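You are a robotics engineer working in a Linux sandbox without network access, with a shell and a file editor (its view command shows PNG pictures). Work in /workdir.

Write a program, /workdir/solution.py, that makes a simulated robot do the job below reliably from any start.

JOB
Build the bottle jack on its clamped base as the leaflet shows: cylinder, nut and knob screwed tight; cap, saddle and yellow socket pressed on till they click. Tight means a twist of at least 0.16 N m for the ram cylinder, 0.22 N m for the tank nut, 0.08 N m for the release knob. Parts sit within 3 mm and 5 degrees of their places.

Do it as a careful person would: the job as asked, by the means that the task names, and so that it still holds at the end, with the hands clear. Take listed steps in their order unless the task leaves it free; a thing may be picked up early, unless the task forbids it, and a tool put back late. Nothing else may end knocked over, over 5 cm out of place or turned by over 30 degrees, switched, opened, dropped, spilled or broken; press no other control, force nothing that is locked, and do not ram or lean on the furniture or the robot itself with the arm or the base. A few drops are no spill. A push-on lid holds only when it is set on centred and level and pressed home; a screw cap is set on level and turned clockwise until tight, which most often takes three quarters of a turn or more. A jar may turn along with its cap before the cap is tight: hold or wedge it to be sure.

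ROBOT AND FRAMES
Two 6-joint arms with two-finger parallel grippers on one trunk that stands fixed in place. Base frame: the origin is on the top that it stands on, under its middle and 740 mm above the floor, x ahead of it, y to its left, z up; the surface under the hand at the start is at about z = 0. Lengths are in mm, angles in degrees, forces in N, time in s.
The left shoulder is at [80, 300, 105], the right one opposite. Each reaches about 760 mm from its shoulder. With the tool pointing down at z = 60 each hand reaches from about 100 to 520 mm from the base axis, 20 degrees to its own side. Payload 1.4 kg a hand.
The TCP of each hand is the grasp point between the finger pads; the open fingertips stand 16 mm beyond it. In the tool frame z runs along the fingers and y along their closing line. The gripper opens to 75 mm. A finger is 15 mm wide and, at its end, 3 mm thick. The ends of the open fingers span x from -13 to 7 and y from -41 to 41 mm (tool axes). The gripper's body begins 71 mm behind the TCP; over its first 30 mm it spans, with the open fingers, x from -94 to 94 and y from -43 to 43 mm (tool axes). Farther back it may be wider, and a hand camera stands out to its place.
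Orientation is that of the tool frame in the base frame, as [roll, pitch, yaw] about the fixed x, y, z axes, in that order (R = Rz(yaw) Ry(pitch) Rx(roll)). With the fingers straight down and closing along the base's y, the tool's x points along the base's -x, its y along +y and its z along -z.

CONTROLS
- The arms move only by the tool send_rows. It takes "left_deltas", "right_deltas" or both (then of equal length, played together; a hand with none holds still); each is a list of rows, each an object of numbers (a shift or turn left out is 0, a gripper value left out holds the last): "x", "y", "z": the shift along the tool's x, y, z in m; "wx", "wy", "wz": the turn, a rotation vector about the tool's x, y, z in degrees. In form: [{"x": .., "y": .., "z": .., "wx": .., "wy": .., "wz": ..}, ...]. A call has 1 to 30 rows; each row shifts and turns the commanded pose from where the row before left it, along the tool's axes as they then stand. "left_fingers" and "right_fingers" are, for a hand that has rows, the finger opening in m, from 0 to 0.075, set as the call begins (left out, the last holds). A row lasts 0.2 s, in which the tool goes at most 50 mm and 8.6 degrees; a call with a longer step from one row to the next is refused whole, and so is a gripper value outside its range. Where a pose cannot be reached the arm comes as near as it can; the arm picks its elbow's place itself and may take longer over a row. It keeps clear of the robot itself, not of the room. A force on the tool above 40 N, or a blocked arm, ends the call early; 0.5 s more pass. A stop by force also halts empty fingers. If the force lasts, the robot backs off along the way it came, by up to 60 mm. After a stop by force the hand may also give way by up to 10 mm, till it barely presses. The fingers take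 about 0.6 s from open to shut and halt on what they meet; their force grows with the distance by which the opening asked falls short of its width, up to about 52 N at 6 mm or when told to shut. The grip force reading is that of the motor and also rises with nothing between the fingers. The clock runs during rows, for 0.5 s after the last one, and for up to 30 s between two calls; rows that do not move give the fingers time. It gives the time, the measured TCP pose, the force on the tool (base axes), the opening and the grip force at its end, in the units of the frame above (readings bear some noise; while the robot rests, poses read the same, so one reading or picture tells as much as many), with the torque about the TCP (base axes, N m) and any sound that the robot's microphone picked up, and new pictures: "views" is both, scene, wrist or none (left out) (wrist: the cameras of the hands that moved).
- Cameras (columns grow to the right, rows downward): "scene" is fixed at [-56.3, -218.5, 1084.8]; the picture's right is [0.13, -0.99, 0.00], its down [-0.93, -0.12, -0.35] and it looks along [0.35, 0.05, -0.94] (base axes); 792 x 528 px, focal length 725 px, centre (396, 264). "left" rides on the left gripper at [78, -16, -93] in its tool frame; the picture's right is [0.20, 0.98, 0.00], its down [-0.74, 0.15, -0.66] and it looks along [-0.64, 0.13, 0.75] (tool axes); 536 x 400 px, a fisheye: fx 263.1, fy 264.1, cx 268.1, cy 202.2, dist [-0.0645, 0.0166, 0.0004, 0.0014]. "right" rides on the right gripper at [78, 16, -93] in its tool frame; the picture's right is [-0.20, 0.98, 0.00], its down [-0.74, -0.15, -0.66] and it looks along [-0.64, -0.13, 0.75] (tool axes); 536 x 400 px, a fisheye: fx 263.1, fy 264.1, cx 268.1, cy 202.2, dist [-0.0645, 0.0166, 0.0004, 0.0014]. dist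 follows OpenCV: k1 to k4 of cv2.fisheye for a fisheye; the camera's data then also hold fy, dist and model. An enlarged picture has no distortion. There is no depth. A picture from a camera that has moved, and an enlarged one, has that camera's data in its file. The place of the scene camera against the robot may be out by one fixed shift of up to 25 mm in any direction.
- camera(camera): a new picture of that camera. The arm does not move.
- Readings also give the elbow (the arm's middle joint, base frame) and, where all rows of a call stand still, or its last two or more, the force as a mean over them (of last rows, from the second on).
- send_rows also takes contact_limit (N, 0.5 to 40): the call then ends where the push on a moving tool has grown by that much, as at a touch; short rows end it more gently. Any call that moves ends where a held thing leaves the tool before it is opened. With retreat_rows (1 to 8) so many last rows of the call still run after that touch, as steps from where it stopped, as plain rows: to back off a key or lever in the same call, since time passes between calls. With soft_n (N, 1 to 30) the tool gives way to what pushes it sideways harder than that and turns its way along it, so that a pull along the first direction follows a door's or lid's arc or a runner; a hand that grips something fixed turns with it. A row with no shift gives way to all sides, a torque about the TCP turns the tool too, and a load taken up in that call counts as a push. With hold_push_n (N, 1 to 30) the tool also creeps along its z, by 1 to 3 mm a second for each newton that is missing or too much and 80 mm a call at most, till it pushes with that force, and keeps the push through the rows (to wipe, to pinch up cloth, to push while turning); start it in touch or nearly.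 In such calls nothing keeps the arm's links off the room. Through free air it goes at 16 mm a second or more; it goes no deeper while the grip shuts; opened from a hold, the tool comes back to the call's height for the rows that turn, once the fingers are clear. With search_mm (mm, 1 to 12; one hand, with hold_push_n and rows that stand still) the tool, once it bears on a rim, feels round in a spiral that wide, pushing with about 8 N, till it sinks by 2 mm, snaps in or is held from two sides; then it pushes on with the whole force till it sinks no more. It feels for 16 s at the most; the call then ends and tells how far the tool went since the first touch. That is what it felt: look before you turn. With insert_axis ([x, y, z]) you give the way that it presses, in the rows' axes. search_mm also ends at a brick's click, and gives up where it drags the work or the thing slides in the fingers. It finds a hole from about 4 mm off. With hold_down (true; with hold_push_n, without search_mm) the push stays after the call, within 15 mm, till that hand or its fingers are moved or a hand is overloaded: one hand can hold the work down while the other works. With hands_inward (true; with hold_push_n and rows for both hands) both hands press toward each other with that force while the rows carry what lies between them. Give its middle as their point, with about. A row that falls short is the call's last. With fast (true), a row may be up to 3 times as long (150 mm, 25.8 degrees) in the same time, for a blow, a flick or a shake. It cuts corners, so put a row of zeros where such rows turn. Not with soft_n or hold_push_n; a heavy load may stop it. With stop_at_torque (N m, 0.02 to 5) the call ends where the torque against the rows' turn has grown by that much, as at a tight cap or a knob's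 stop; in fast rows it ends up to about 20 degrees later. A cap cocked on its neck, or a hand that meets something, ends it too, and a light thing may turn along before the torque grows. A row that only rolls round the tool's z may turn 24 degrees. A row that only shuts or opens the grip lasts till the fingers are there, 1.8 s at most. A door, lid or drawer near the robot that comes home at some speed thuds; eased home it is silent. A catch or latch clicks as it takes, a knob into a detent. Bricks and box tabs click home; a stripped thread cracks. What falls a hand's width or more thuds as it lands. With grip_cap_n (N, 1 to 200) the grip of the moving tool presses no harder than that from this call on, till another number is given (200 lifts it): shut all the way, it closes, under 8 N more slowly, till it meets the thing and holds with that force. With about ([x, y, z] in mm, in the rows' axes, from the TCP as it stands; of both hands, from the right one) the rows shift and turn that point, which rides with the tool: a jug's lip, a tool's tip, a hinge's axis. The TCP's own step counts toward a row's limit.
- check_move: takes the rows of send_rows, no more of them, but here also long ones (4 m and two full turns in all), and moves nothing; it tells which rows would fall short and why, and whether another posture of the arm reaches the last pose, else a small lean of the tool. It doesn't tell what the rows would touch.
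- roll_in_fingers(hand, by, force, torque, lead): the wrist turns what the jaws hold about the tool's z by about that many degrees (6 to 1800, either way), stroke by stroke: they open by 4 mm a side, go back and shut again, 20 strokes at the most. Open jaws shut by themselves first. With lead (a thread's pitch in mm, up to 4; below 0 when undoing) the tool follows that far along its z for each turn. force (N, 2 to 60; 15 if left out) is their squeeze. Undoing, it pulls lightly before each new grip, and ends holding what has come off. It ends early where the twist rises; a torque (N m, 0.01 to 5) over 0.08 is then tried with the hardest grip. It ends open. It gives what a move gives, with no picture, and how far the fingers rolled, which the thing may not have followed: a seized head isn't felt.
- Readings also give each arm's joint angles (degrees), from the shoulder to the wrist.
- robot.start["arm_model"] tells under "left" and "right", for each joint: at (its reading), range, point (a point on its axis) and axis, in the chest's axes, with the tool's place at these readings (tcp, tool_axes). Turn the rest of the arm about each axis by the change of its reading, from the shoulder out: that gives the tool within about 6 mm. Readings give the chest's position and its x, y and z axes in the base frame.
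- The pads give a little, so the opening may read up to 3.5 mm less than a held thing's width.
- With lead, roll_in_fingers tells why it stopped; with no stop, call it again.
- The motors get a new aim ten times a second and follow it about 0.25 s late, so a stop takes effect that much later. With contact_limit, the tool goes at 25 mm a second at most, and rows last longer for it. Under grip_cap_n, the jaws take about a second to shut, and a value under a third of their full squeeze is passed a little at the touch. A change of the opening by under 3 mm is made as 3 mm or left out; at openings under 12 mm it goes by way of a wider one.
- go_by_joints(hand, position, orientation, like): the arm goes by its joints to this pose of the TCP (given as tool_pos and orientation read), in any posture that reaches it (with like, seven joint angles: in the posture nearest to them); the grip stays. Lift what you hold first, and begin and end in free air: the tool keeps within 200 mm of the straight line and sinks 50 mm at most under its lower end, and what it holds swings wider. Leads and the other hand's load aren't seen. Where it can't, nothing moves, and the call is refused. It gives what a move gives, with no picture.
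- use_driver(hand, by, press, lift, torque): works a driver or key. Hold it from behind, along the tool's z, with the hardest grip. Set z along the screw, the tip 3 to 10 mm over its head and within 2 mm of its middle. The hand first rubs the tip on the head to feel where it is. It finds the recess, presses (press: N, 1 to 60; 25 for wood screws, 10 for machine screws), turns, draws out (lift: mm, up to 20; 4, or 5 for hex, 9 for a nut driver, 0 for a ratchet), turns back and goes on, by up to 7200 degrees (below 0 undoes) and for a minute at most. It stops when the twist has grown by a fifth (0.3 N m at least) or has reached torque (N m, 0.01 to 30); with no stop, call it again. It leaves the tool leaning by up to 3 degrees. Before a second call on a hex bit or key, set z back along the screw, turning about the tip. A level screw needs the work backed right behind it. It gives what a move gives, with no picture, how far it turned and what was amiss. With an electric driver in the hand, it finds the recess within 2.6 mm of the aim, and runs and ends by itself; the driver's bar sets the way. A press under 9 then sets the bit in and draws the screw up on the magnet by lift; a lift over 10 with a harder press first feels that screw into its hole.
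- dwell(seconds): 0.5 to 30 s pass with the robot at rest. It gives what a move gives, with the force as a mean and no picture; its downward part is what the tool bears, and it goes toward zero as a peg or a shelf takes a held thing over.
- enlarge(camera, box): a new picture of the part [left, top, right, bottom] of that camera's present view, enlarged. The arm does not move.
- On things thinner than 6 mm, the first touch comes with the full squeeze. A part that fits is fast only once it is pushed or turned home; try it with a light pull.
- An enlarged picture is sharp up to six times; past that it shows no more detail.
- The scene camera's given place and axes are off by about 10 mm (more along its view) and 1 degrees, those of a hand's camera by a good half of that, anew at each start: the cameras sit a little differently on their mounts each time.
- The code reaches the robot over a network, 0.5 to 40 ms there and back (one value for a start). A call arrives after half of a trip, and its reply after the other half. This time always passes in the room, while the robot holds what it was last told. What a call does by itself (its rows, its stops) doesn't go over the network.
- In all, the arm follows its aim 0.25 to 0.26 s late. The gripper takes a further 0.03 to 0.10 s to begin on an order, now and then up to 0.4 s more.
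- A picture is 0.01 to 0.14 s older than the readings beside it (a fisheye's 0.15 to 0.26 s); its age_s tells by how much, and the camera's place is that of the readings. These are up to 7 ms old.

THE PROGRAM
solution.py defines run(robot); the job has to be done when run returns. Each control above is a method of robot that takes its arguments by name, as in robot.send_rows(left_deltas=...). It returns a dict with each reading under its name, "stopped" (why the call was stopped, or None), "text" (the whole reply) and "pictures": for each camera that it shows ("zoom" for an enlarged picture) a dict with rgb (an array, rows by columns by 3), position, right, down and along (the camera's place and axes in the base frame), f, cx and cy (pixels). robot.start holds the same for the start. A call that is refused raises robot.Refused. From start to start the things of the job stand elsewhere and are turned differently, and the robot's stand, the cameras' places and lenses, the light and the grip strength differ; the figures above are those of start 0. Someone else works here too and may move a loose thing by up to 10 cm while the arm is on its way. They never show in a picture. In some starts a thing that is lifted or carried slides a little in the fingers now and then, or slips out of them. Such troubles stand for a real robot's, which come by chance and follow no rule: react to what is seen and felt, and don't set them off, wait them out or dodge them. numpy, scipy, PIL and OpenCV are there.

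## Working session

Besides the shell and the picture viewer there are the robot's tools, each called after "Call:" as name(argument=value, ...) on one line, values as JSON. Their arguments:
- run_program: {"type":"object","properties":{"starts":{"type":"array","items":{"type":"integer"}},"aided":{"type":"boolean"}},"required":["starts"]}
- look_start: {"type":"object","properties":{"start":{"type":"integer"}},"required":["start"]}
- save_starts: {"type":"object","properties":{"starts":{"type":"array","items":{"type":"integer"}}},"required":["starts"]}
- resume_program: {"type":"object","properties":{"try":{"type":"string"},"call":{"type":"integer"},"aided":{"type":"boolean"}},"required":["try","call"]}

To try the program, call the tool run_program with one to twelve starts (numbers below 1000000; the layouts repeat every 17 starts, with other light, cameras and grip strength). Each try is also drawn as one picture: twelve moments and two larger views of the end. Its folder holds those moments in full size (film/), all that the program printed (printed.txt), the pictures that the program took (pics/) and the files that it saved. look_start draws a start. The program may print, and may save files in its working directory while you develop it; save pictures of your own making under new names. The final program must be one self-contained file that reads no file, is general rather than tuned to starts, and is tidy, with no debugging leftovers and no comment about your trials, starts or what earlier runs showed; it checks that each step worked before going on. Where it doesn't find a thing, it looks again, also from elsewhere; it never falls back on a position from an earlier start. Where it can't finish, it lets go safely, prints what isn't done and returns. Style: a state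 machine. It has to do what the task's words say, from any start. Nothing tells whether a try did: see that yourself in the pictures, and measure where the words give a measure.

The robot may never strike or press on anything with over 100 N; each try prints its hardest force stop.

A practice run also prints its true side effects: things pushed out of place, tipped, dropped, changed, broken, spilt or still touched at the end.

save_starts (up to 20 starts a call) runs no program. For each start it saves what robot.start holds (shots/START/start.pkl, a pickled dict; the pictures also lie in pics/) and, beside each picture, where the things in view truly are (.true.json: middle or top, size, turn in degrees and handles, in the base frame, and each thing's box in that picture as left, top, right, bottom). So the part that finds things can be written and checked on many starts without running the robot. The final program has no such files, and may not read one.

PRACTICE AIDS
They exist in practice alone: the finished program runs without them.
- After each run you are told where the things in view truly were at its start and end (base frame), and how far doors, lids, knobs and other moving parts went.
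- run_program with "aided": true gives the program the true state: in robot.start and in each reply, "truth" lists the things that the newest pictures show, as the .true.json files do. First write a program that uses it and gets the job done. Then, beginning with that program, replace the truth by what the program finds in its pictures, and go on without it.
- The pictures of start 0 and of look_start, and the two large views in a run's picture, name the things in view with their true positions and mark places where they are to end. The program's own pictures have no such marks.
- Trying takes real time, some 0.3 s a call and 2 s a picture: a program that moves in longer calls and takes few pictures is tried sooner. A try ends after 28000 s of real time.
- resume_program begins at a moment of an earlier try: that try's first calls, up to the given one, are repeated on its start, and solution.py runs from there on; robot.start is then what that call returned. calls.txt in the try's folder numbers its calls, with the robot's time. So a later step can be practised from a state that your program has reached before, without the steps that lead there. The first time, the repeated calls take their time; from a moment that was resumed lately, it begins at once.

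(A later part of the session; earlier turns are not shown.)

```bash
cd /workdir; w/lg 025_start102 585 640 | cut -c1-190
```

```text
585 > l 4 999.5 [0.7 0.2 125.1] tilt [0.1 -0.5] F [2. -1.3 1.7] L [-0.1 0. -0.7] Tz 0.0 w 43.8 30.6
586 > l 3 cap=200 fingers=0.06 1000.8 [0.8 0.3 125.1] tilt [0.1 -0.5] F [2.1 -1.1 1.5] L [0.1 0.4 -0.7] Tz 0.04 w 59.8 0.1
587 > l 18 1005.0 [-1.2 0.7 128.3] tilt [-0.2 -0.3] F [0.4 0.2 0.9] L [0.4 -0.7 -2.1] Tz 0.01 w 59.8 0.1
588 > l 3 1006.1 [0.6 0.2 126.6] tilt [-0.4 -0.4] F [0.8 -0.3 1.8] L [0.7 -0.5 -3.] Tz -0.01 w 59.8 0.0
589 > l 3 cap=35 fingers=0.0 1008.1 [0.5 0.4 125.3] tilt [-0.2 -0.2] F [0.2 0.2 0.6] L [0.1 -0.8 -1.7] Tz -0.01 w 43.8 31.8
590 > l 22 1013.1 [0.5 -0.2 124.2] tilt [0.3 -0.2] F [-4. 3.3 -0.8] L [-1.7 2.9 -7.] Tz 0.07 w 43.8 31.6
590 stroke 3.5 2.01 0.07
591 > l 4 1014.4 [0.3 0.2 125.] tilt [0.3 -0.4] F [1. -0.7 1.8] L [0.3 0.5 -0.8] Tz -0.04 w 43.8 31.5
592 > l 3 cap=200 fingers=0.06 1015.8 [0.5 -0.7 124.5] tilt [0.2 -0.2] F [-2. 1.1 -1.1] L [0.6 0.1 -0.3] Tz 0.0 w 59.8 0.0
593 > l 18 1019.9 [-0.9 0.4 125.4] tilt [-0.2 0.2] F [-1.1 1. -1.] L [0.6 -0.1 0.4] Tz 0.02 w 59.8 0.1
594 > l 3 cap=35 fingers=0.0 1021.6 [0.6 0.6 125.] tilt [-0.4 0.1] F [0. 0.7 1.1] L [0.5 1.2 0.7] Tz -0.03 w 43.8 31.1
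595 > l 22 1026.6 [0.3 0.1 124.] tilt [0.6 -0.4] F [-1.6 -0.7 1.3] L [-2.2 2.6 -7.2] Tz 0.07 w 43.8 30.8
595 stroke 3.0 1.71 0.07
596 > l 4 1028.0 [0.2 0.6 124.4] tilt [0.5 -0.6] F [-0.2 0.4 0.4] L [0.6 1. -0.5] Tz -0.02 w 43.8 31.2
597 > l 3 cap=200 fingers=0.06 1029.3 [0.2 0.2 124.4] tilt [0.5 -0.5] F [-1.1 1. -0.6] L [0.8 0.8 -0.5] Tz -0.01 w 59.8 0.1
598 > l 18 1033.5 [-1.5 0.9 125.] tilt [0.1 -0.3] F [-2.6 2.5 -1.] L [-0.2 -1.3 0.3] Tz 0.02 w 59.8 0.1
599 > l 3 1034.6 [0.5 -0.6 124.9] tilt [0.2 -0.4] F [-1.5 2.5 -1.6] L [0.9 -0.9 0.1] Tz -0.03 w 59.8 0.1
600 > l 3 cap=35 fingers=0.0 1036.4 [0.6 -0.4 124.5] tilt [0.3 -0.2] F [-1.7 2.6 -0.3] L [0.2 -1.2 0.6] Tz -0.04 w 43.8 31.5
601 > l 22 1041.3 [-0.7 0.4 123.6] tilt [0.8 -0.6] F [-1.8 1.8 0.5] L [-2. 2.3 -7.3] Tz 0.04 w 43.8 32.3
601 stroke 2.5 1.31 0.04
602 > l 4 1042.7 [-0.6 0.7 124.2] tilt [0.8 -0.6] F [0.8 -0.1 1.3] L [0.3 0.8 -0.7] Tz 0.0 w 43.8 32.4
603 > l 3 cap=200 fingers=0.06 1044.0 [-0.6 0.7 123.7] tilt [0.8 -0.6] F [1.7 -0.8 1.1] L [0.2 0.7 -0.2] Tz 0.0 w 59.8 0.1
604 > l 18 1048.2 [0.5 0.3 125.5] tilt [-0.1 -0.1] F [-0.6 1.2 -0.3] L [0.6 0.8 -0.8] Tz 0.01 w 59.8 0.1
605 > l 3 cap=35 fingers=0.0 1049.9 [0.3 0.7 125.2] tilt [-0. -0.2] F [0.1 0.4 -0.1] L [0.2 0.7 -0.4] Tz -0.01 w 43.8 32.2
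606 > l 22 1054.9 [0.5 0.1 123.9] tilt [0.2 -0.5] F [-3.5 2.7 -1.] L [-2.1 2.6 -8.2] Tz 0.04 w 43.8 31.4
606 stroke 2.0 1.66 0.04
607 > l 4 1056.3 [0.4 0.4 124.5] tilt [0.2 -0.7] F [-2.4 0.8 -0.2] L [-0.2 -0.1 -0.6] Tz 0.0 w 43.8 31.6
608 > l 3 cap=200 fingers=0.06 1057.6 [0. -0.1 125.] tilt [0.2 -0.6] F [-1.9 0.9 -1.5] L [0.2 -0.5 -1.1] Tz 0.0 w 59.8 0.1
609 > l 18 1061.8 [-1.3 -0.2 124.2] tilt [-0. 0.] F [0.1 -0.2 0.1] L [1.4 -0.3 0.1] Tz -0.01 w 59.8 0.0
610 > l 3 1062.9 [0.4 0.8 123.8] tilt [-0. 0.] F [-1.1 2.2 -1.6] L [0.8 -0.1 -0.] Tz -0.04 w 59.8 0.0
611 > l 3 cap=35 fingers=0.0 1064.7 [0.6 0.8 123.8] tilt [-0. 0.] F [-0.2 0.8 -0.1] L [0.8 0.1 -0.] Tz -0.02 w 43.8 32.0
612 > l 22 1069.8 [0.4 0.1 122.5] tilt [0.3 -0.2] F [-6.4 3. 0.4] L [-2.3 2.5 -7.2] Tz 0.07 w 43.8 31.4
612 stroke 1.5 0.22 0.07
613 > l 4 1071.2 [0.4 0.5 123.2] tilt [0.3 -0.3] F [0.4 0.3 1.] L [0.4 0.9 -0.8] Tz -0.06 w 43.8 31.4
614 > l 3 cap=200 fingers=0.06 1072.5 [0. 0.3 121.2] tilt [0.4 -0.2] F [1.4 -0.8 1.3] L [0.4 0.4 1.2] Tz 0.02 w 59.8 0.1
615 > l 18 1076.7 [-0.5 1.1 123.2] tilt [0.1 -0.1] F [-1.1 1.6 -0.9] L [-0.4 -0.1 0.6] Tz 0.0 w 59.8 0.1
616 > l 3 cap=35 fingers=0.0 1078.5 [0.3 1.4 123.4] tilt [-0.1 -0.2] F [1.2 -1.2 0.7] L [-0.9 0.2 0.3] Tz -0.01 w 43.8 31.1
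617 > l 22 1083.4 [1.4 -0.2 122.] tilt [0.3 -0.3] F [-5.1 2.9 -0.2] L [-1.7 3.9 -7.3] Tz 0.08 w 43.8 31.3
617 stroke 1.0 -0.22 0.08
618 > l 4 1084.8 [1.4 -0.3 122.8] tilt [0.3 -0.3] F [-4.4 2.4 0.2] L [0.5 0.6 -0.8] Tz 0.03 w 43.8 30.7
619 > l 3 cap=200 fingers=0.06 1086.1 [1.7 0.2 121.5] tilt [0.3 -0.3] F [1.3 -0.8 0.4] L [0.1 0.9 0.5] Tz 0.0 w 59.8 0.0
620 > l 18 1090.3 [-0.8 0.4 123.5] tilt [0. 0.2] F [0. 0.7 -0.1] L [0.2 -0.4 -0.2] Tz 0.04 w 59.8 0.0
621 > l 3 cap=35 fingers=0.0 1092.0 [0.6 0.4 123.2] tilt [-0.2 0.2] F [-0.6 1.2 -0.1] L [0.2 0.9 0.1] Tz -0.08 w 43.8 31.9
622 > l 22 1097.0 [0.4 0.2 121.8] tilt [0.4 -0.6] F [-2.5 0.8 1.1] L [-2.2 2.6 -7.7] Tz 0.14 w 43.8 31.2
622 stroke 0.5 -0.43 0.14
623 > l 4 1098.3 [0.4 0.4 122.8] tilt [0.3 -0.7] F [1.8 -0.8 1.3] L [0.6 0.8 -1.] Tz -0.06 w 43.8 31.6
624 > l 3 cap=200 fingers=0.06 1099.7 [-0.5 -0.8 121.2] tilt [0.5 -0.5] F [0.6 -0.3 0.1] L [1.5 -0.1 0.6] Tz -0.01 w 59.8 0.1
625 > l 18 1103.9 [-2.5 0.1 122.9] tilt [0.3 -0.2] F [-1.5 0.8 -1.6] L [0.7 -2. -0.] Tz 0.0 w 59.8 0.0
626 > l 3 1105.0 [0.1 -0.3 122.7] tilt [0.2 -0.2] F [-1.3 2.8 -1.5] L [1.4 -1.9 -0.5] Tz 0.0 w 59.8 0.1
627 > l 3 cap=35 fingers=0.0 1106.8 [0.7 -0.5 122.5] tilt [0.1 -0.3] F [0.9 -0.1 0.8] L [1.7 -1.4 -0.3] Tz -0.03 w 43.9 31.4
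628 > l 22 1112.9 [27. -12.6 129.4] tilt [-4.9 2.2] F [-4.2 2.7 -2.7] L [9.3 26.3 -15.2] Tz 0.02 w 0.0 13.2 stopped in row 22 (left hand): the held thing left the tool; the commanded pose is
628 SETBACK fasten stopped in row 22 (left hand): the held thing left the tool; the commanded pose is now the measured one
628 STATE recover nut
629 > r 0 seconds=1 1114.4 [508. -198.6 330.1] tilt [31.7 23.1] F [0. -0.1 -0.2] L [-0.3 -1.7 -0.3] Tz -0.01 w 68.0 0.0
630 > l 3 1115.6 [25.6 -10.3 128.7] tilt [-4.5 1.6] F [-1.4 -0. -0.3] L [-0.9 0.7 0.3] Tz -0.01 w 0.0 40.0
631 > l 3 cap=200 fingers=0.06 1117.1 [22.6 -10.2 128.3] tilt [-3.7 1.4] F [0.1 -0.5 0.] L [-1.5 -2.5 0.7] Tz 0.02 w 60.2 0.0
632 > l 6 1118.9 [-1.1 -3. 184.2] tilt [29.4 -10.4] F [-2. 0.7 -1.3] L [-0.6 -3.3 1.2] Tz 0.03 w 60.2 0.2
632 STATE locate nut
634 > l 9 1121.6 [-1.8 -28.3 235.7] tilt [12.1 9.7] F [0.7 -0.5 0.1] L [-1.7 -2.3 5.7] Tz 0.03 w 60.2 0.1
635 locate nut left [(0.16, [356.0, 22.0, 129.0], 5)]
636 > l 16 1125.7 [41.4 -90.3 202.5] tilt [-12.4 43.2] F [0.5 -1.5 1.] L [-1.1 -2.5 2.2] Tz 0.03 w 60.2 0.1
637 locate nut left [(0.1, [356.0, 22.0, 129.0], 5)]
637 STATE seek nut
638 wide scene
639 > l 8 1128.8 [-26.2 -151.9 261.8] tilt [5.6 30.] F [1. -0.8 0.5] L [-1.1 -0.5 1.2] Tz -0.02 w 60.2 0.0
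640 wide left
```

```bash
cd /workdir; w/lg 025_start103 528 582 | cut -c1-170; w/sum 025 'stalled' 100 | awk '{printf "%s ", $0; if (NR%3==0) print ""}' | cut -c1-260
```

```text
528 held ram 0.71 0.0 0.71 [-3.15 0.38 0.05 0.18 1.44 -0.01]
528 stalled [0.03 0.62 114.26] -0.0
529 > l 29 952.5 [1.7 -3.1 119.5] tilt [-1.1 1.3] F [0.3 0.2 -5.] L [4. 0. 26.6] Tz -0.05 w 23.7 44.7
530 > l 4 953.8 [1.4 -2. 116.5] tilt [-0.6 0.7] F [2.5 -0.1 -2.] L [9.4 -2.6 39.8] Tz -0.01 w 23.7 44.1
531 > l 4 955.1 [-1.3 1.8 115.6] tilt [0.4 -0.8] F [2. -0.4 0.1] L [9.1 -2.9 31.1] Tz -0.01 w 23.4 44.6
532 > l 4 956.4 [-3.3 5.4 109.7] tilt [0.8 -1.6] F [1.4 -0.3 -0.3] L [7.3 -3. 27.3] Tz -0.01 w 23.4 44.1
533 > l 4 957.7 [-4.6 7.6 103.4] tilt [1.2 -2.2] F [1.2 -0.2 -0.6] L [7.4 -2.2 23.9] Tz -0.03 w 23.4 44.2
534 > l 4 959.1 [-5.7 8.9 92.7] tilt [1.2 -2.3] F [0.8 0.1 -1.4] L [6.6 -2.6 24.5] Tz -0.04 w 23.4 44.1
535 > l 4 960.4 [-5.5 8.4 78.] tilt [0.9 -1.7] F [2.1 -0.2 -2.1] L [7. -2.1 29.] Tz -0.02 w 23.4 43.7
536 > l 4 961.7 [-5.6 8.7 68.2] tilt [0.8 -1.7] F [1.1 -0.2 -2.9] L [7.6 -2.2 28.7] Tz -0.07 w 23.4 44.2
537 > l 4 963.0 [-5.5 8.6 57.9] tilt [0.8 -1.5] F [1.9 -0.7 -2.3] L [8.3 -2.8 28.9] Tz 0.02 w 23.4 43.7
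538 > l 4 964.4 [-5.4 8.6 47.6] tilt [0.7 -1.4] F [0.8 0. -2.8] L [9.4 -2.4 29.1] Tz 0.02 w 23.4 44.1
539 > l 4 965.7 [-5.6 8.3 36.3] tilt [0.6 -1.2] F [1.5 -0.1 -2.4] L [9.9 -3. 30.4] Tz -0.01 w 23.4 43.7
540 > l 4 967.0 [-5.4 8.1 29.6] tilt [0.5 -1.1] F [1. -0.1 -2.9] L [10.7 -2.9 30.8] Tz 0.0 w 23.4 44.0
541 > l 3 968.1 [-5.7 8.5 25.3] tilt [0.5 -1.] F [1.1 0.2 -2.] L [10.6 -3.1 31.2] Tz 0.01 w 23.4 44.1
542 > l 3 969.2 [-5.4 8.2 22.4] tilt [0.4 -1.] F [1.7 -0.2 -2.5] L [11.3 -2.9 31.6] Tz -0.04 w 23.4 44.1
543 > l 3 970.4 [-5.9 8.8 22.3] tilt [0.6 -1.1] F [-1.2 0.4 -1.6] L [11.5 -3. 29.7] Tz -0.01 w 23.4 44.0
544 > l 3 971.5 [-5.8 9.2 22.2] tilt [0.6 -1.2] F [-1.7 0.7 0.5] L [11.6 -3.5 27.8] Tz 0.03 w 23.4 44.0
545 held ram 0.68 -0.01 0.39 [0.9 0.26 0.13 0.18 -0.25 -0.01]
545 stalled [-6.65 9.69 4.34] -0.0
546 > l 30 978.1 [-6.1 7.3 21.9] tilt [0.7 -0.9] F [5.4 -1.4 -4.3] L [-1.1 -0.3 14.8] Tz 0.03 w 23.4 44.2
547 > l 6 979.9 [-5.1 8.2 23.1] tilt [0.6 -1.2] F [4.4 -0.8 -8.2] L [6.6 -2.2 35.5] Tz -0.03 w 23.4 44.2
548 > l 3 981.0 [-5.1 8.3 23.] tilt [0.6 -1.2] F [2.2 0.3 -6.3] L [7.9 -2.4 33.6] Tz -0.03 w 23.4 43.4
549 > l 3 982.1 [-5.1 8.4 22.9] tilt [0.6 -1.2] F [-0.4 0.1 -4.8] L [8.9 -2.7 31.6] Tz 0.0 w 23.4 43.9
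550 > l 3 983.3 [-5.3 8.4 22.8] tilt [0.6 -1.2] F [0.4 -0.2 -3.1] L [9.6 -3.4 29.7] Tz 0.03 w 23.4 43.7
551 > l 3 984.4 [-5.3 8.6 22.3] tilt [0.6 -1.2] F [-2.3 1. -2.8] L [10.3 -2.8 28.1] Tz -0.01 w 23.4 44.1
552 > l 3 985.5 [-5.3 8.8 22.2] tilt [0.6 -1.2] F [-2.2 0.7 -1.5] L [10.8 -3.2 26.2] Tz 0.01 w 23.4 44.3
553 > l 3 986.6 [-5.6 9.1 22.2] tilt [0.6 -1.2] F [-2.5 1.2 -0.3] L [11.1 -3. 24.3] Tz -0.01 w 23.4 44.1
554 > l 3 987.8 [-6.6 11.1 22.2] tilt [1. -1.7] F [-1.4 0.3 1.6] L [10.7 -3.1 22.4] Tz 0.01 w 23.4 43.9
555 held ram 0.68 -0.02 0.39 [0.19 0.4 0.17 0.2 0.07 0.02]
555 stalled [-7. 10.97 4.33] -0.0
556 > l 29 994.2 [-6. 7.8 22.3] tilt [0.8 -1.1] F [5.9 -1.6 -4.9] L [-1. 0.1 14.5] Tz 0.04 w 23.4 44.2
557 > l 6 995.9 [-5.8 8.4 23.4] tilt [0.7 -1.1] F [3.3 -0.3 -6.8] L [6. -2.2 35.6] Tz -0.05 w 23.4 44.5
558 > l 3 997.1 [-5.9 8.3 23.3] tilt [0.7 -1.1] F [1.6 0. -6.1] L [7.5 -2.5 33.7] Tz 0.0 w 23.4 44.2
559 > l 3 998.2 [-5.7 8.5 23.2] tilt [0.7 -1.1] F [1.2 0.6 -4.7] L [8.7 -2.5 31.7] Tz -0.06 w 23.4 43.9
560 > l 3 999.3 [-5.7 8.6 23.] tilt [0.7 -1.1] F [0.9 0.2 -4.] L [9.5 -2.9 29.9] Tz 0.03 w 23.4 44.3
561 > l 3 1000.4 [-5.7 8.6 22.5] tilt [0.7 -1.1] F [0.2 -0.1 -2.] L [10.3 -3.1 28.4] Tz -0.01 w 23.4 44.8
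562 > l 3 1001.5 [-5.9 8.8 22.4] tilt [0.7 -1.1] F [-1. 0.7 -0.6] L [10.6 -3. 26.4] Tz 0.01 w 23.4 44.0
563 > l 3 1002.7 [-6.4 9.4 22.3] tilt [0.9 -1.2] F [-1.5 0.7 0.1] L [11. -3. 24.6] Tz -0.04 w 23.4 44.2
564 > l 3 1003.8 [-6.5 10.5 22.5] tilt [1. -1.5] F [-2.2 1.2 0.9] L [11. -3. 22.4] Tz 0.0 w 23.4 44.1
565 held ram 0.68 -0.01 0.39 [0.65 0.08 0.07 0.05 -0.19 0.01]
565 stalled [-7.01 10.96 4.55] -0.0
566 > l 29 1010.2 [-6.2 8.4 22.3] tilt [0.9 -1.1] F [6.9 -1.9 -5.6] L [-1.3 0.1 14.7] Tz 0.0 w 23.4 44.3
567 > l 6 1012.0 [-5.9 8.7 23.6] tilt [0.7 -1.3] F [5.8 -1.1 -6.7] L [6.1 -2.6 35.5] Tz 0.03 w 23.4 43.4
568 > l 3 1013.1 [-5.9 8.8 23.4] tilt [0.7 -1.3] F [4.1 -1. -4.6] L [7.4 -2.9 33.6] Tz 0.01 w 23.4 44.5
569 > l 3 1014.2 [-6. 8.7 23.3] tilt [0.7 -1.3] F [2.4 -0.6 -3.4] L [8.6 -2.9 31.7] Tz 0.0 w 23.4 43.8
570 > l 3 1015.3 [-6. 8.8 23.1] tilt [0.7 -1.3] F [1.4 -0.6 -2.8] L [9.5 -3.2 29.8] Tz 0.04 w 23.4 44.0
571 > l 3 1016.5 [-6.1 9.2 22.6] tilt [0.8 -1.4] F [-0.1 -0.2 -1.7] L [10.1 -3.6 28.3] Tz 0.05 w 23.4 44.1
572 > l 3 1017.6 [-6.1 9.2 22.5] tilt [0.8 -1.4] F [-0.7 0.5 -0.5] L [10.7 -3.5 26.3] Tz 0.07 w 23.4 44.1
573 > l 3 1018.7 [-6.4 10.2 22.5] tilt [0.9 -1.6] F [0.4 -0.8 -0.2] L [10.8 -3.9 24.4] Tz 0.06 w 23.4 44.2
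574 > l 3 1019.8 [-7.3 10.7 22.6] tilt [1.1 -1.8] F [-2.4 -0. 0.5] L [10.9 -3.9 22.4] Tz 0.04 w 23.4 44.1
575 held ram 0.68 -0.01 0.39 [0.37 -0.01 0.09 0.01 -0.08 0.01]
575 stalled [-7.51 10.95 4.68] -0.0
575 SETBACK carry the ram does not go onto its seat
575 STATE recover ram
576 > r 0 seconds=1 1021.5 [709.5 235.6 339.7] tilt [5.3 41.9] F [0. 0.2 -0.] L [0.1 -0.8 0.8] Tz 0.02 w 74.6 0.1
577 > l 5 1023.0 [-7.7 11.4 23.3] tilt [1.2 -1.9] F [0.7 0. -4.4] L [12.7 -3.3 37.] Tz 0.03 w 23.4 44.0
577 STATE carry ram
577 SETBACK carry no clear way for the arm
577 STATE recover ram
578 > r 0 seconds=1 1024.7 [709.5 235.6 339.7] tilt [5.3 41.9] F [0. 0. 0.1] L [0.1 -0.8 0.8] Tz 0.0 w 74.6 0.1
579 > l 3 1025.8 [-7.6 11.6 23.3] tilt [1.2 -1.9] F [-2.4 0.6 -5.1] L [12.7 -3.7 37.7] Tz 0.01 w 23.4 44.1
579 STATE put_aside ram
579 SETBACK put_aside no clear way for the arm
579 STATE recover ram
580 > r 0 seconds=1 1027.6 [709.5 235.6 339.7] tilt [5.3 41.9] F [0.1 0.1 0.1] L [0.1 -0.8 0.8] Tz 0.0 w 74.6 0.0
581 > l 3 1028.7 [-7.6 11.6 23.3] tilt [1.2 -1.9] F [-0.7 -0.2 -4.3] L [12.9 -3.4 37.7] Tz 0.02 w 23.4 44.0
581 STATE carry ram
581 SETBACK carry no clear way for the arm
581 STATE recover ram
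582 > r 0 seconds=1 1030.3 [709.5 235.6 339.7] tilt [5.3 41.9] F [-0.1 0.2 -0.] L [0.1 -0.8 0.8] Tz 0.0 w 74.6 0.0
== 025_start102 [735|1357|83] END ['knob 99 stalled [-1.29 1.03 6.13] -0.0 262 stalled [0.49 0.39 -0.15] -0.0 
305 stalled [-0.67 0.06 0.65] -0.05 348 stalled [0.29 0.66 3.97] -0.0 469 stalled [-0.33 0.12 -0.72] -0.0 
521 stalled [0.64 0.86 0.1] -0.0 577 stalled [-0.89 1.07 3.28] -0.0 == 025_start103 [599|1115|91] END ['knob 
181 stalled [-0.94 1.22 6.64] -0.0 331 stalled [0.54 -0.39 0.87] -0.0 378 stalled [-0.05 0.42 6.64] 5.71 
418 stalled [0.06 0.65 4.93] -0.0 528 stalled [0.03 0.62 114.26] -0.0 545 stalled [-6.65 9.69 4.34] -0.0 
555 stalled [-7. 10.97 4.33] -0.0 565 stalled [-7.01 10.96 4.55] -0.0 575 stalled [-7.51 10.95 4.68] -0.0 
== 025_start104 [747|1321|87] END ['knob 105 stalled [-0.17 1.6 6.33] -0.0 263 stalled [0.08 0.39 0.66] -0.0 
313 stalled [0.19 0.11 5.67] 5.78 361 stalled [0.32 0.01 4.75] -0.0 474 stalled [0.23 0.46 -0.06] -0.0 
524 stalled [0.15 0.84 -0.34] -0.0 588 stalled [-0.24 -0.3 3.57] -0.0 == 025_start105 [902|1575|89] END ['knob 
97 stalled [-0.25 0.99 6.66] -0.0 253 stalled [-0.18 -0.38 0.23] -0.0 302 stalled [-0.18 -0.12 5.67] 5.37 
346 stalled [0.09 0.27 4.54] -0.0 470 stalled [1.05 -1.94 -0.67] -0.0 535 stalled [0.41 -0.36 0.16] -0.0 
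600 stalled [-0.68 1.41 4.58] -0.0 788 stalled [-0.87 1.18 1.01] -0.0 847 stalled [0.42 -0.85 0.18] -0.0 
891 stalled [-0.09 0.12 6.] -0.0 == 025_start106 [776|1425|92] END ['knob 120 stalled [-1.36 -0.52 6.28] -0.0 
281 stalled [0.55 0.04 0.8] -0.0 331 stalled [0.16 0.42 7.21] 6.04 376 stalled [0.05 0.21 3.86] -0.0 
496 stalled [-0.67 2.14 -0.9] -0.0 549 stalled [-0.41 0.55 -0.41] -0.0 611 stalled [-0.76 0.83 3.72] -0.0 
== 025_start107 [765|1360|85] END ['knob 105 stalled [-1.11 0.6 7.31] -0.0 267 stalled [0.25 -0.05 1.24] -0.0 
310 stalled [-0.29 -0.1 8.91] 7.71 358 stalled [0.45 0.89 4.14] -0.0 475 stalled [1.63 1.57 0.68] -0.0 
530 stalled [0.68 0.25 -0.23] -0.0 586 stalled [-1.26 0.97 4.37] -0.0 
```

```bash
cd /workdir; w/lg 025_start103 478 528 | cut -c1-170; cat w/ov.py; ls runs/025_start103/ runs/025_start103/ov | sed -n '1,12p'; ls runs/025_start103/ov | grep -E '^0(49|5[0-7])' | tr '\n' ' '
```

```text
478 > r 0 seconds=0.5 882.7 [709.5 235.6 339.7] tilt [5.3 41.9] F [0.2 -0. -0.1] L [0.1 -0.8 0.8] Tz 0.0 w 74.6 0.1
479 > r 0 seconds=0.5 883.8 [709.5 235.6 339.7] tilt [5.3 41.9] F [-0. 0. 0.1] L [0.1 -0.8 0.8] Tz 0.01 w 74.6 0.0
480 > r 0 seconds=0.5 884.8 [709.5 235.6 339.7] tilt [5.3 41.9] F [0.2 0.1 -0.1] L [0.1 -0.8 0.8] Tz -0.01 w 74.6 0.0
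481 > r 0 seconds=0.5 885.8 [709.5 235.6 339.7] tilt [5.3 41.9] F [0.1 0.1 -0.2] L [0.1 -0.8 0.8] Tz 0.0 w 74.6 0.1
482 > l 4 887.1 [0.1 -0.2 17.3] tilt [0.2 0.3] F [3.7 -0.8 1.7] L [0.1 0.1 -0.5] Tz -0.07 w 31.5 40.9
483 > l 3 cap=200 fingers=0.042 888.5 [0.8 -1.1 14.6] tilt [0.1 0.4] F [3.1 -0.6 1.1] L [1.1 -0.1 2.2] Tz 0.0 w 42.4 0.1
484 > l 18 892.6 [-1.8 -1. 18.2] tilt [-0. -0.3] F [-2.1 0.1 -0.2] L [0.1 -0.3 0.1] Tz 0.01 w 42.4 0.0
485 > l 3 893.7 [-1.8 -0.9 18.2] tilt [-0. -0.3] F [-1.8 0.8 -0.1] L [-0. 0.1 0.] Tz 0.01 w 42.4 0.0
486 > l 3 cap=200 fingers=0.042 894.8 [-1.8 -0.8 18.2] tilt [-0. -0.3] F [-2.2 0.8 -0.6] L [-0.1 0.1 0.] Tz 0.0 w 42.4 0.0
487 > l 12 897.8 [29.3 -8.3 156.5] tilt [-20.5 5.1] F [-2.4 1.4 -2.2] L [0.5 1.4 3.2] Tz 0.0 w 42.4 0.0
487 STATE check cylinder
488 jack left 0.73 0.45 [-0.07 0.29 0.21 -0.11 0.01 -0.07]
489 sight left cylinder 0.72 0.34 0.95 [-0.02 -0.14 0.43 0.07 -0.08 -0.01]
489 CHECK cylinder [-0.02 -0.14 0.43 0.07 -0.08 -0.01]
489 STATE next_part cylinder
489 SNAPSHOT ram 489
489 STATE locate ram
491 > l 14 901.5 [-92.9 75.1 191.1] tilt [-24. 25.8] F [4.3 -0.1 2.8] L [-0.7 1.2 1.] Tz 0.0 w 42.4 0.0
492 examine left ram [712.77 237.46 2.62] [(0.59, 0.41, 0.82, 0), (0.43, 0.27, 0.39, 90), (0.42, 0.25, 0.57, 90), (0.25, 0.07, 0.35, 90), (0.19, 0.0, 0.22, 90)]
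492 locate ram left [(0.92, [707.0, 235.0, 6.0], 0), (0.54, [730.0, 254.0, 12.0], 90), (0.53, [852.0, 307.0, 12.0], 90), (0.3, [813.0, 155.0, 13.0], 90)]
493 > l 17 906.2 [-209.1 -2.4 119.8] tilt [16.1 53.6] F [-5.2 -2.9 0.9] L [0.5 -0. -0.3] Tz 0.02 w 42.4 0.1
494 examine left ram [803.63 108.63 12.04] [(0.3, 0.14, 0.41, 90), (0.27, 0.1, 0.35, 90), (0.21, 0.13, 0.67, 90), (0.11, 0.02, 0.28, 90)]
494 locate ram left [(0.77, [706.0, 233.0, 6.0], 0), (0.38, [813.0, 155.0, 13.0], 90), (0.34, [729.0, 254.0, 12.0], 90), (0.33, [852.0, 307.0, 12.0], 90)]
494 STATE plan ram
494 PLAN ram -2.75 [('left', 60, np.float64(130.0), [503.0, 201.0, 18.0], 0)]
494 STATE take ram
495 > l 3 cap=200 fingers=0.04 909.7 [-209.1 -2.6 119.7] tilt [16.1 53.6] F [-1.6 -1.2 0.4] L [0.4 -0.1 -0.1] Tz 0.02 w 39.5 0.2
496 > l 28 915.8 [-144.8 88.9 157.1] tilt [-21.9 44.7] F [-3.5 0.5 -0.7] L [1.3 0.1 -3.4] Tz -0.03 w 39.5 0.0
497 sight left ram 0.71 0.01 0.7 [-1.14 1.5 1.05 0.04 -0.1 0.05]
498 > l 5 917.5 [-150.5 102.6 144.1] tilt [-21.5 44.8] F [-4.6 0.7 -1.] L [2. -0.6 -0.] Tz 0.0 w 39.5 0.1
499 sight left ram 0.67 0.02 0.73 [0.26 -0.1 -0.17 0.04 0.07 0.01]
500 > l 4 918.9 [-157.1 114.7 138.2] tilt [-21.4 44.9] F [-5.4 1. -1.] L [1.2 -1.3 -0.1] Tz 0.01 w 39.5 0.1
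501 > l 3 920.0 [-157.1 116.7 136.7] tilt [-21.3 44.9] F [-5.2 0.7 -1.4] L [1.6 -1.3 0.3] Tz -0.02 w 39.5 0.0
502 > l 3 cap=50 fingers=0.0 921.5 [-157.7 117.1 136.4] tilt [-21.6 44.5] F [-5. 0.7 -0.4] L [0.9 -1.5 0.6] Tz 0.0 w 23.7 45.4
503 sight left ram 0.64 0.06 0.69 [-0.31 0.59 0.17 0.29 0.58 0.06]
504 > l 11 924.4 [-161.9 125.9 6.9] tilt [-0. 0.5] F [4.8 -0.2 -1.3] L [11.1 -1.5 44.9] Tz -0.05 w 23.7 45.1
505 > l 4 925.8 [-160.3 124.4 8.2] tilt [-0.3 0.8] F [-6.8 0.3 -6.9] L [10.6 -2.3 50.4] Tz 0.03 w 23.7 45.4
506 > l 5 927.3 [-159.8 124. 23.8] tilt [-0.3 0.8] F [-6.7 0.7 -6.6] L [11.5 -1.6 47.3] Tz 0.04 w 23.7 45.1
507 > l 3 928.4 [-160.1 124. 24.8] tilt [-0.5 1.] F [-7.5 0.3 -7.5] L [12. -1.2 49.9] Tz 0.02 w 23.7 45.4
508 > l 4 929.7 [-161. 124.8 34.8] tilt [-0.6 1.] F [-8. 0.4 -6.6] L [11.7 -0.6 49.3] Tz -0.01 w 23.7 45.2
509 > l 4 931.0 [-161.6 125. 39.5] tilt [-0.7 1.] F [-7.5 0.3 -7.4] L [10.8 -0.4 50.7] Tz 0.05 w 23.7 45.2
510 held ram 0.63 0.05 0.69 [-0.15 0.29 0.15 0.16 0.36 0.03]
510 STATE carry ram
511 > l 10 933.8 [-1. -3. 135.9] tilt [-0.9 1.5] F [3.8 -0.4 -1.9] L [7.8 -2.7 43.6] Tz -0.02 w 23.7 44.5
512 held ram 0.69 0.06 0.72 [0.86 -0.06 1.31 0.32 2.07 0.16]
513 jack left 0.0 0.0 [0. 0. 0. 0. 0. 0.]
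514 sight left cylinder 0.0 0.0 0.0 [0. 0. -0. -0. 0. 0.]
515 > l 4 935.4 [1.4 -2.1 136.9] tilt [-0.3 0.5] F [3.2 -0.7 -2.1] L [8.9 -2.8 43.6] Tz -0.01 w 23.7 45.0
516 > l 3 936.5 [1.2 -0.9 137.4] tilt [-0.2 0.3] F [-1.4 0.5 -5.] L [10.9 -2.8 41.4] Tz -0.05 w 23.7 44.7
517 held ram 0.7 0.01 0.72 [-0.12 0.01 0.13 0.01 0.25 0.03]
518 jack left 0.0 0.0 [0. 0. 0. 0. 0. 0.]
519 sight left cylinder 0.0 0.0 0.0 [0. 0. -0. 0. 0. 0.]
520 > l 3 937.9 [0.4 0.2 137.2] tilt [-0.3 0.4] F [-1. 0.6 -4.1] L [11.2 -2.8 40.6] Tz -0.01 w 23.7 45.0
521 > l 3 939.0 [0.5 0.7 137.2] tilt [-0.3 0.3] F [0.9 -0.5 -2.6] L [11.1 -2.8 39.3] Tz -0.03 w 23.7 44.6
522 > l 3 940.1 [0.2 0.8 135.4] tilt [-0.3 0.4] F [1.6 -0.2 -3.] L [10.6 -1.8 39.8] Tz 0.02 w 23.7 44.8
523 > l 3 941.3 [0.2 0.9 134.2] tilt [-0.3 0.4] F [0.5 -0.3 -3.2] L [10.1 -1.1 39.6] Tz -0.01 w 23.7 44.7
524 > l 3 942.4 [0.3 0.9 133.1] tilt [-0.4 0.3] F [2.1 -1.1 -0.8] L [9.6 -1.2 39.4] Tz -0.02 w 23.7 44.8
525 > l 3 943.5 [-0.1 0.5 132.5] tilt [-0.4 0.1] F [2.7 -1.2 -1.4] L [9.6 -1.1 38.7] Tz 0.02 w 23.7 44.4
526 > l 3 944.6 [-0. 0.4 132.4] tilt [-0.3 -0.] F [2.2 -1.2 -0.4] L [9.6 -1. 37.5] Tz 0.03 w 23.7 45.0
526 entered [-0.04 0.41 114.44] [0. 0. 18.]
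527 > l 4 946.0 [-1.8 3.2 132.2] tilt [0.4 -1.2] F [0.2 -0.2 0.4] L [9.6 -1.5 28.2] Tz 0.01 w 23.7 45.0
528 held ram 0.71 0.0 0.71 [-3.15 0.38 0.05 0.18 1.44 -0.01]
528 stalled [0.03 0.62 114.26] -0.0
from lib import *
run=glob.glob(f'/workdir/runs/{sys.argv[1]}*')[0]
fs=sorted(glob.glob(run+'/ov/*.jpg'));sel=[]
for a in sys.argv[2:]:
    lo,_,hi=a.partition('-');sel+=[f for f in fs if int(lo)<=int(os.path.basename(f)[:4])<=int(hi or lo)]
n=len(sel);cols=min(n,3 if n<=6 else 4 if n<=12 else 6);s=min(450,1300//cols)
grid([cv2.imread(f) for f in sel],cols,(s,s))
runs/025_start103/:
calls.txt
film
film.png
log.txt
ov
pics
printed.txt
rec.pkl
solution.py
state_cap.pkl
state_cylinder.pkl
0492_ram_loc.jpg 0492_ram_x.jpg 0494_ram_loc.jpg 0494_ram_x.jpg 0497_ram.jpg 0499_ram.jpg 0503_ram.jpg 0510_ram_held.jpg 0512_ram_held.jpg 0513_jack.jpg 0514_cylinder.jpg 0517_ram_held.jpg 0518_jack.jpg 0519_cylinder.jpg 0528_ram_held.jpg 0545_ram_held.jpg 0555_ram_held.jpg 0565_ram_held.jpg 0575_ram_held.jpg 
```

```bash
cd /workdir/w; python3 ov.py 025_start103 512 513 514 517 528 545
```

```text
(no output)
```

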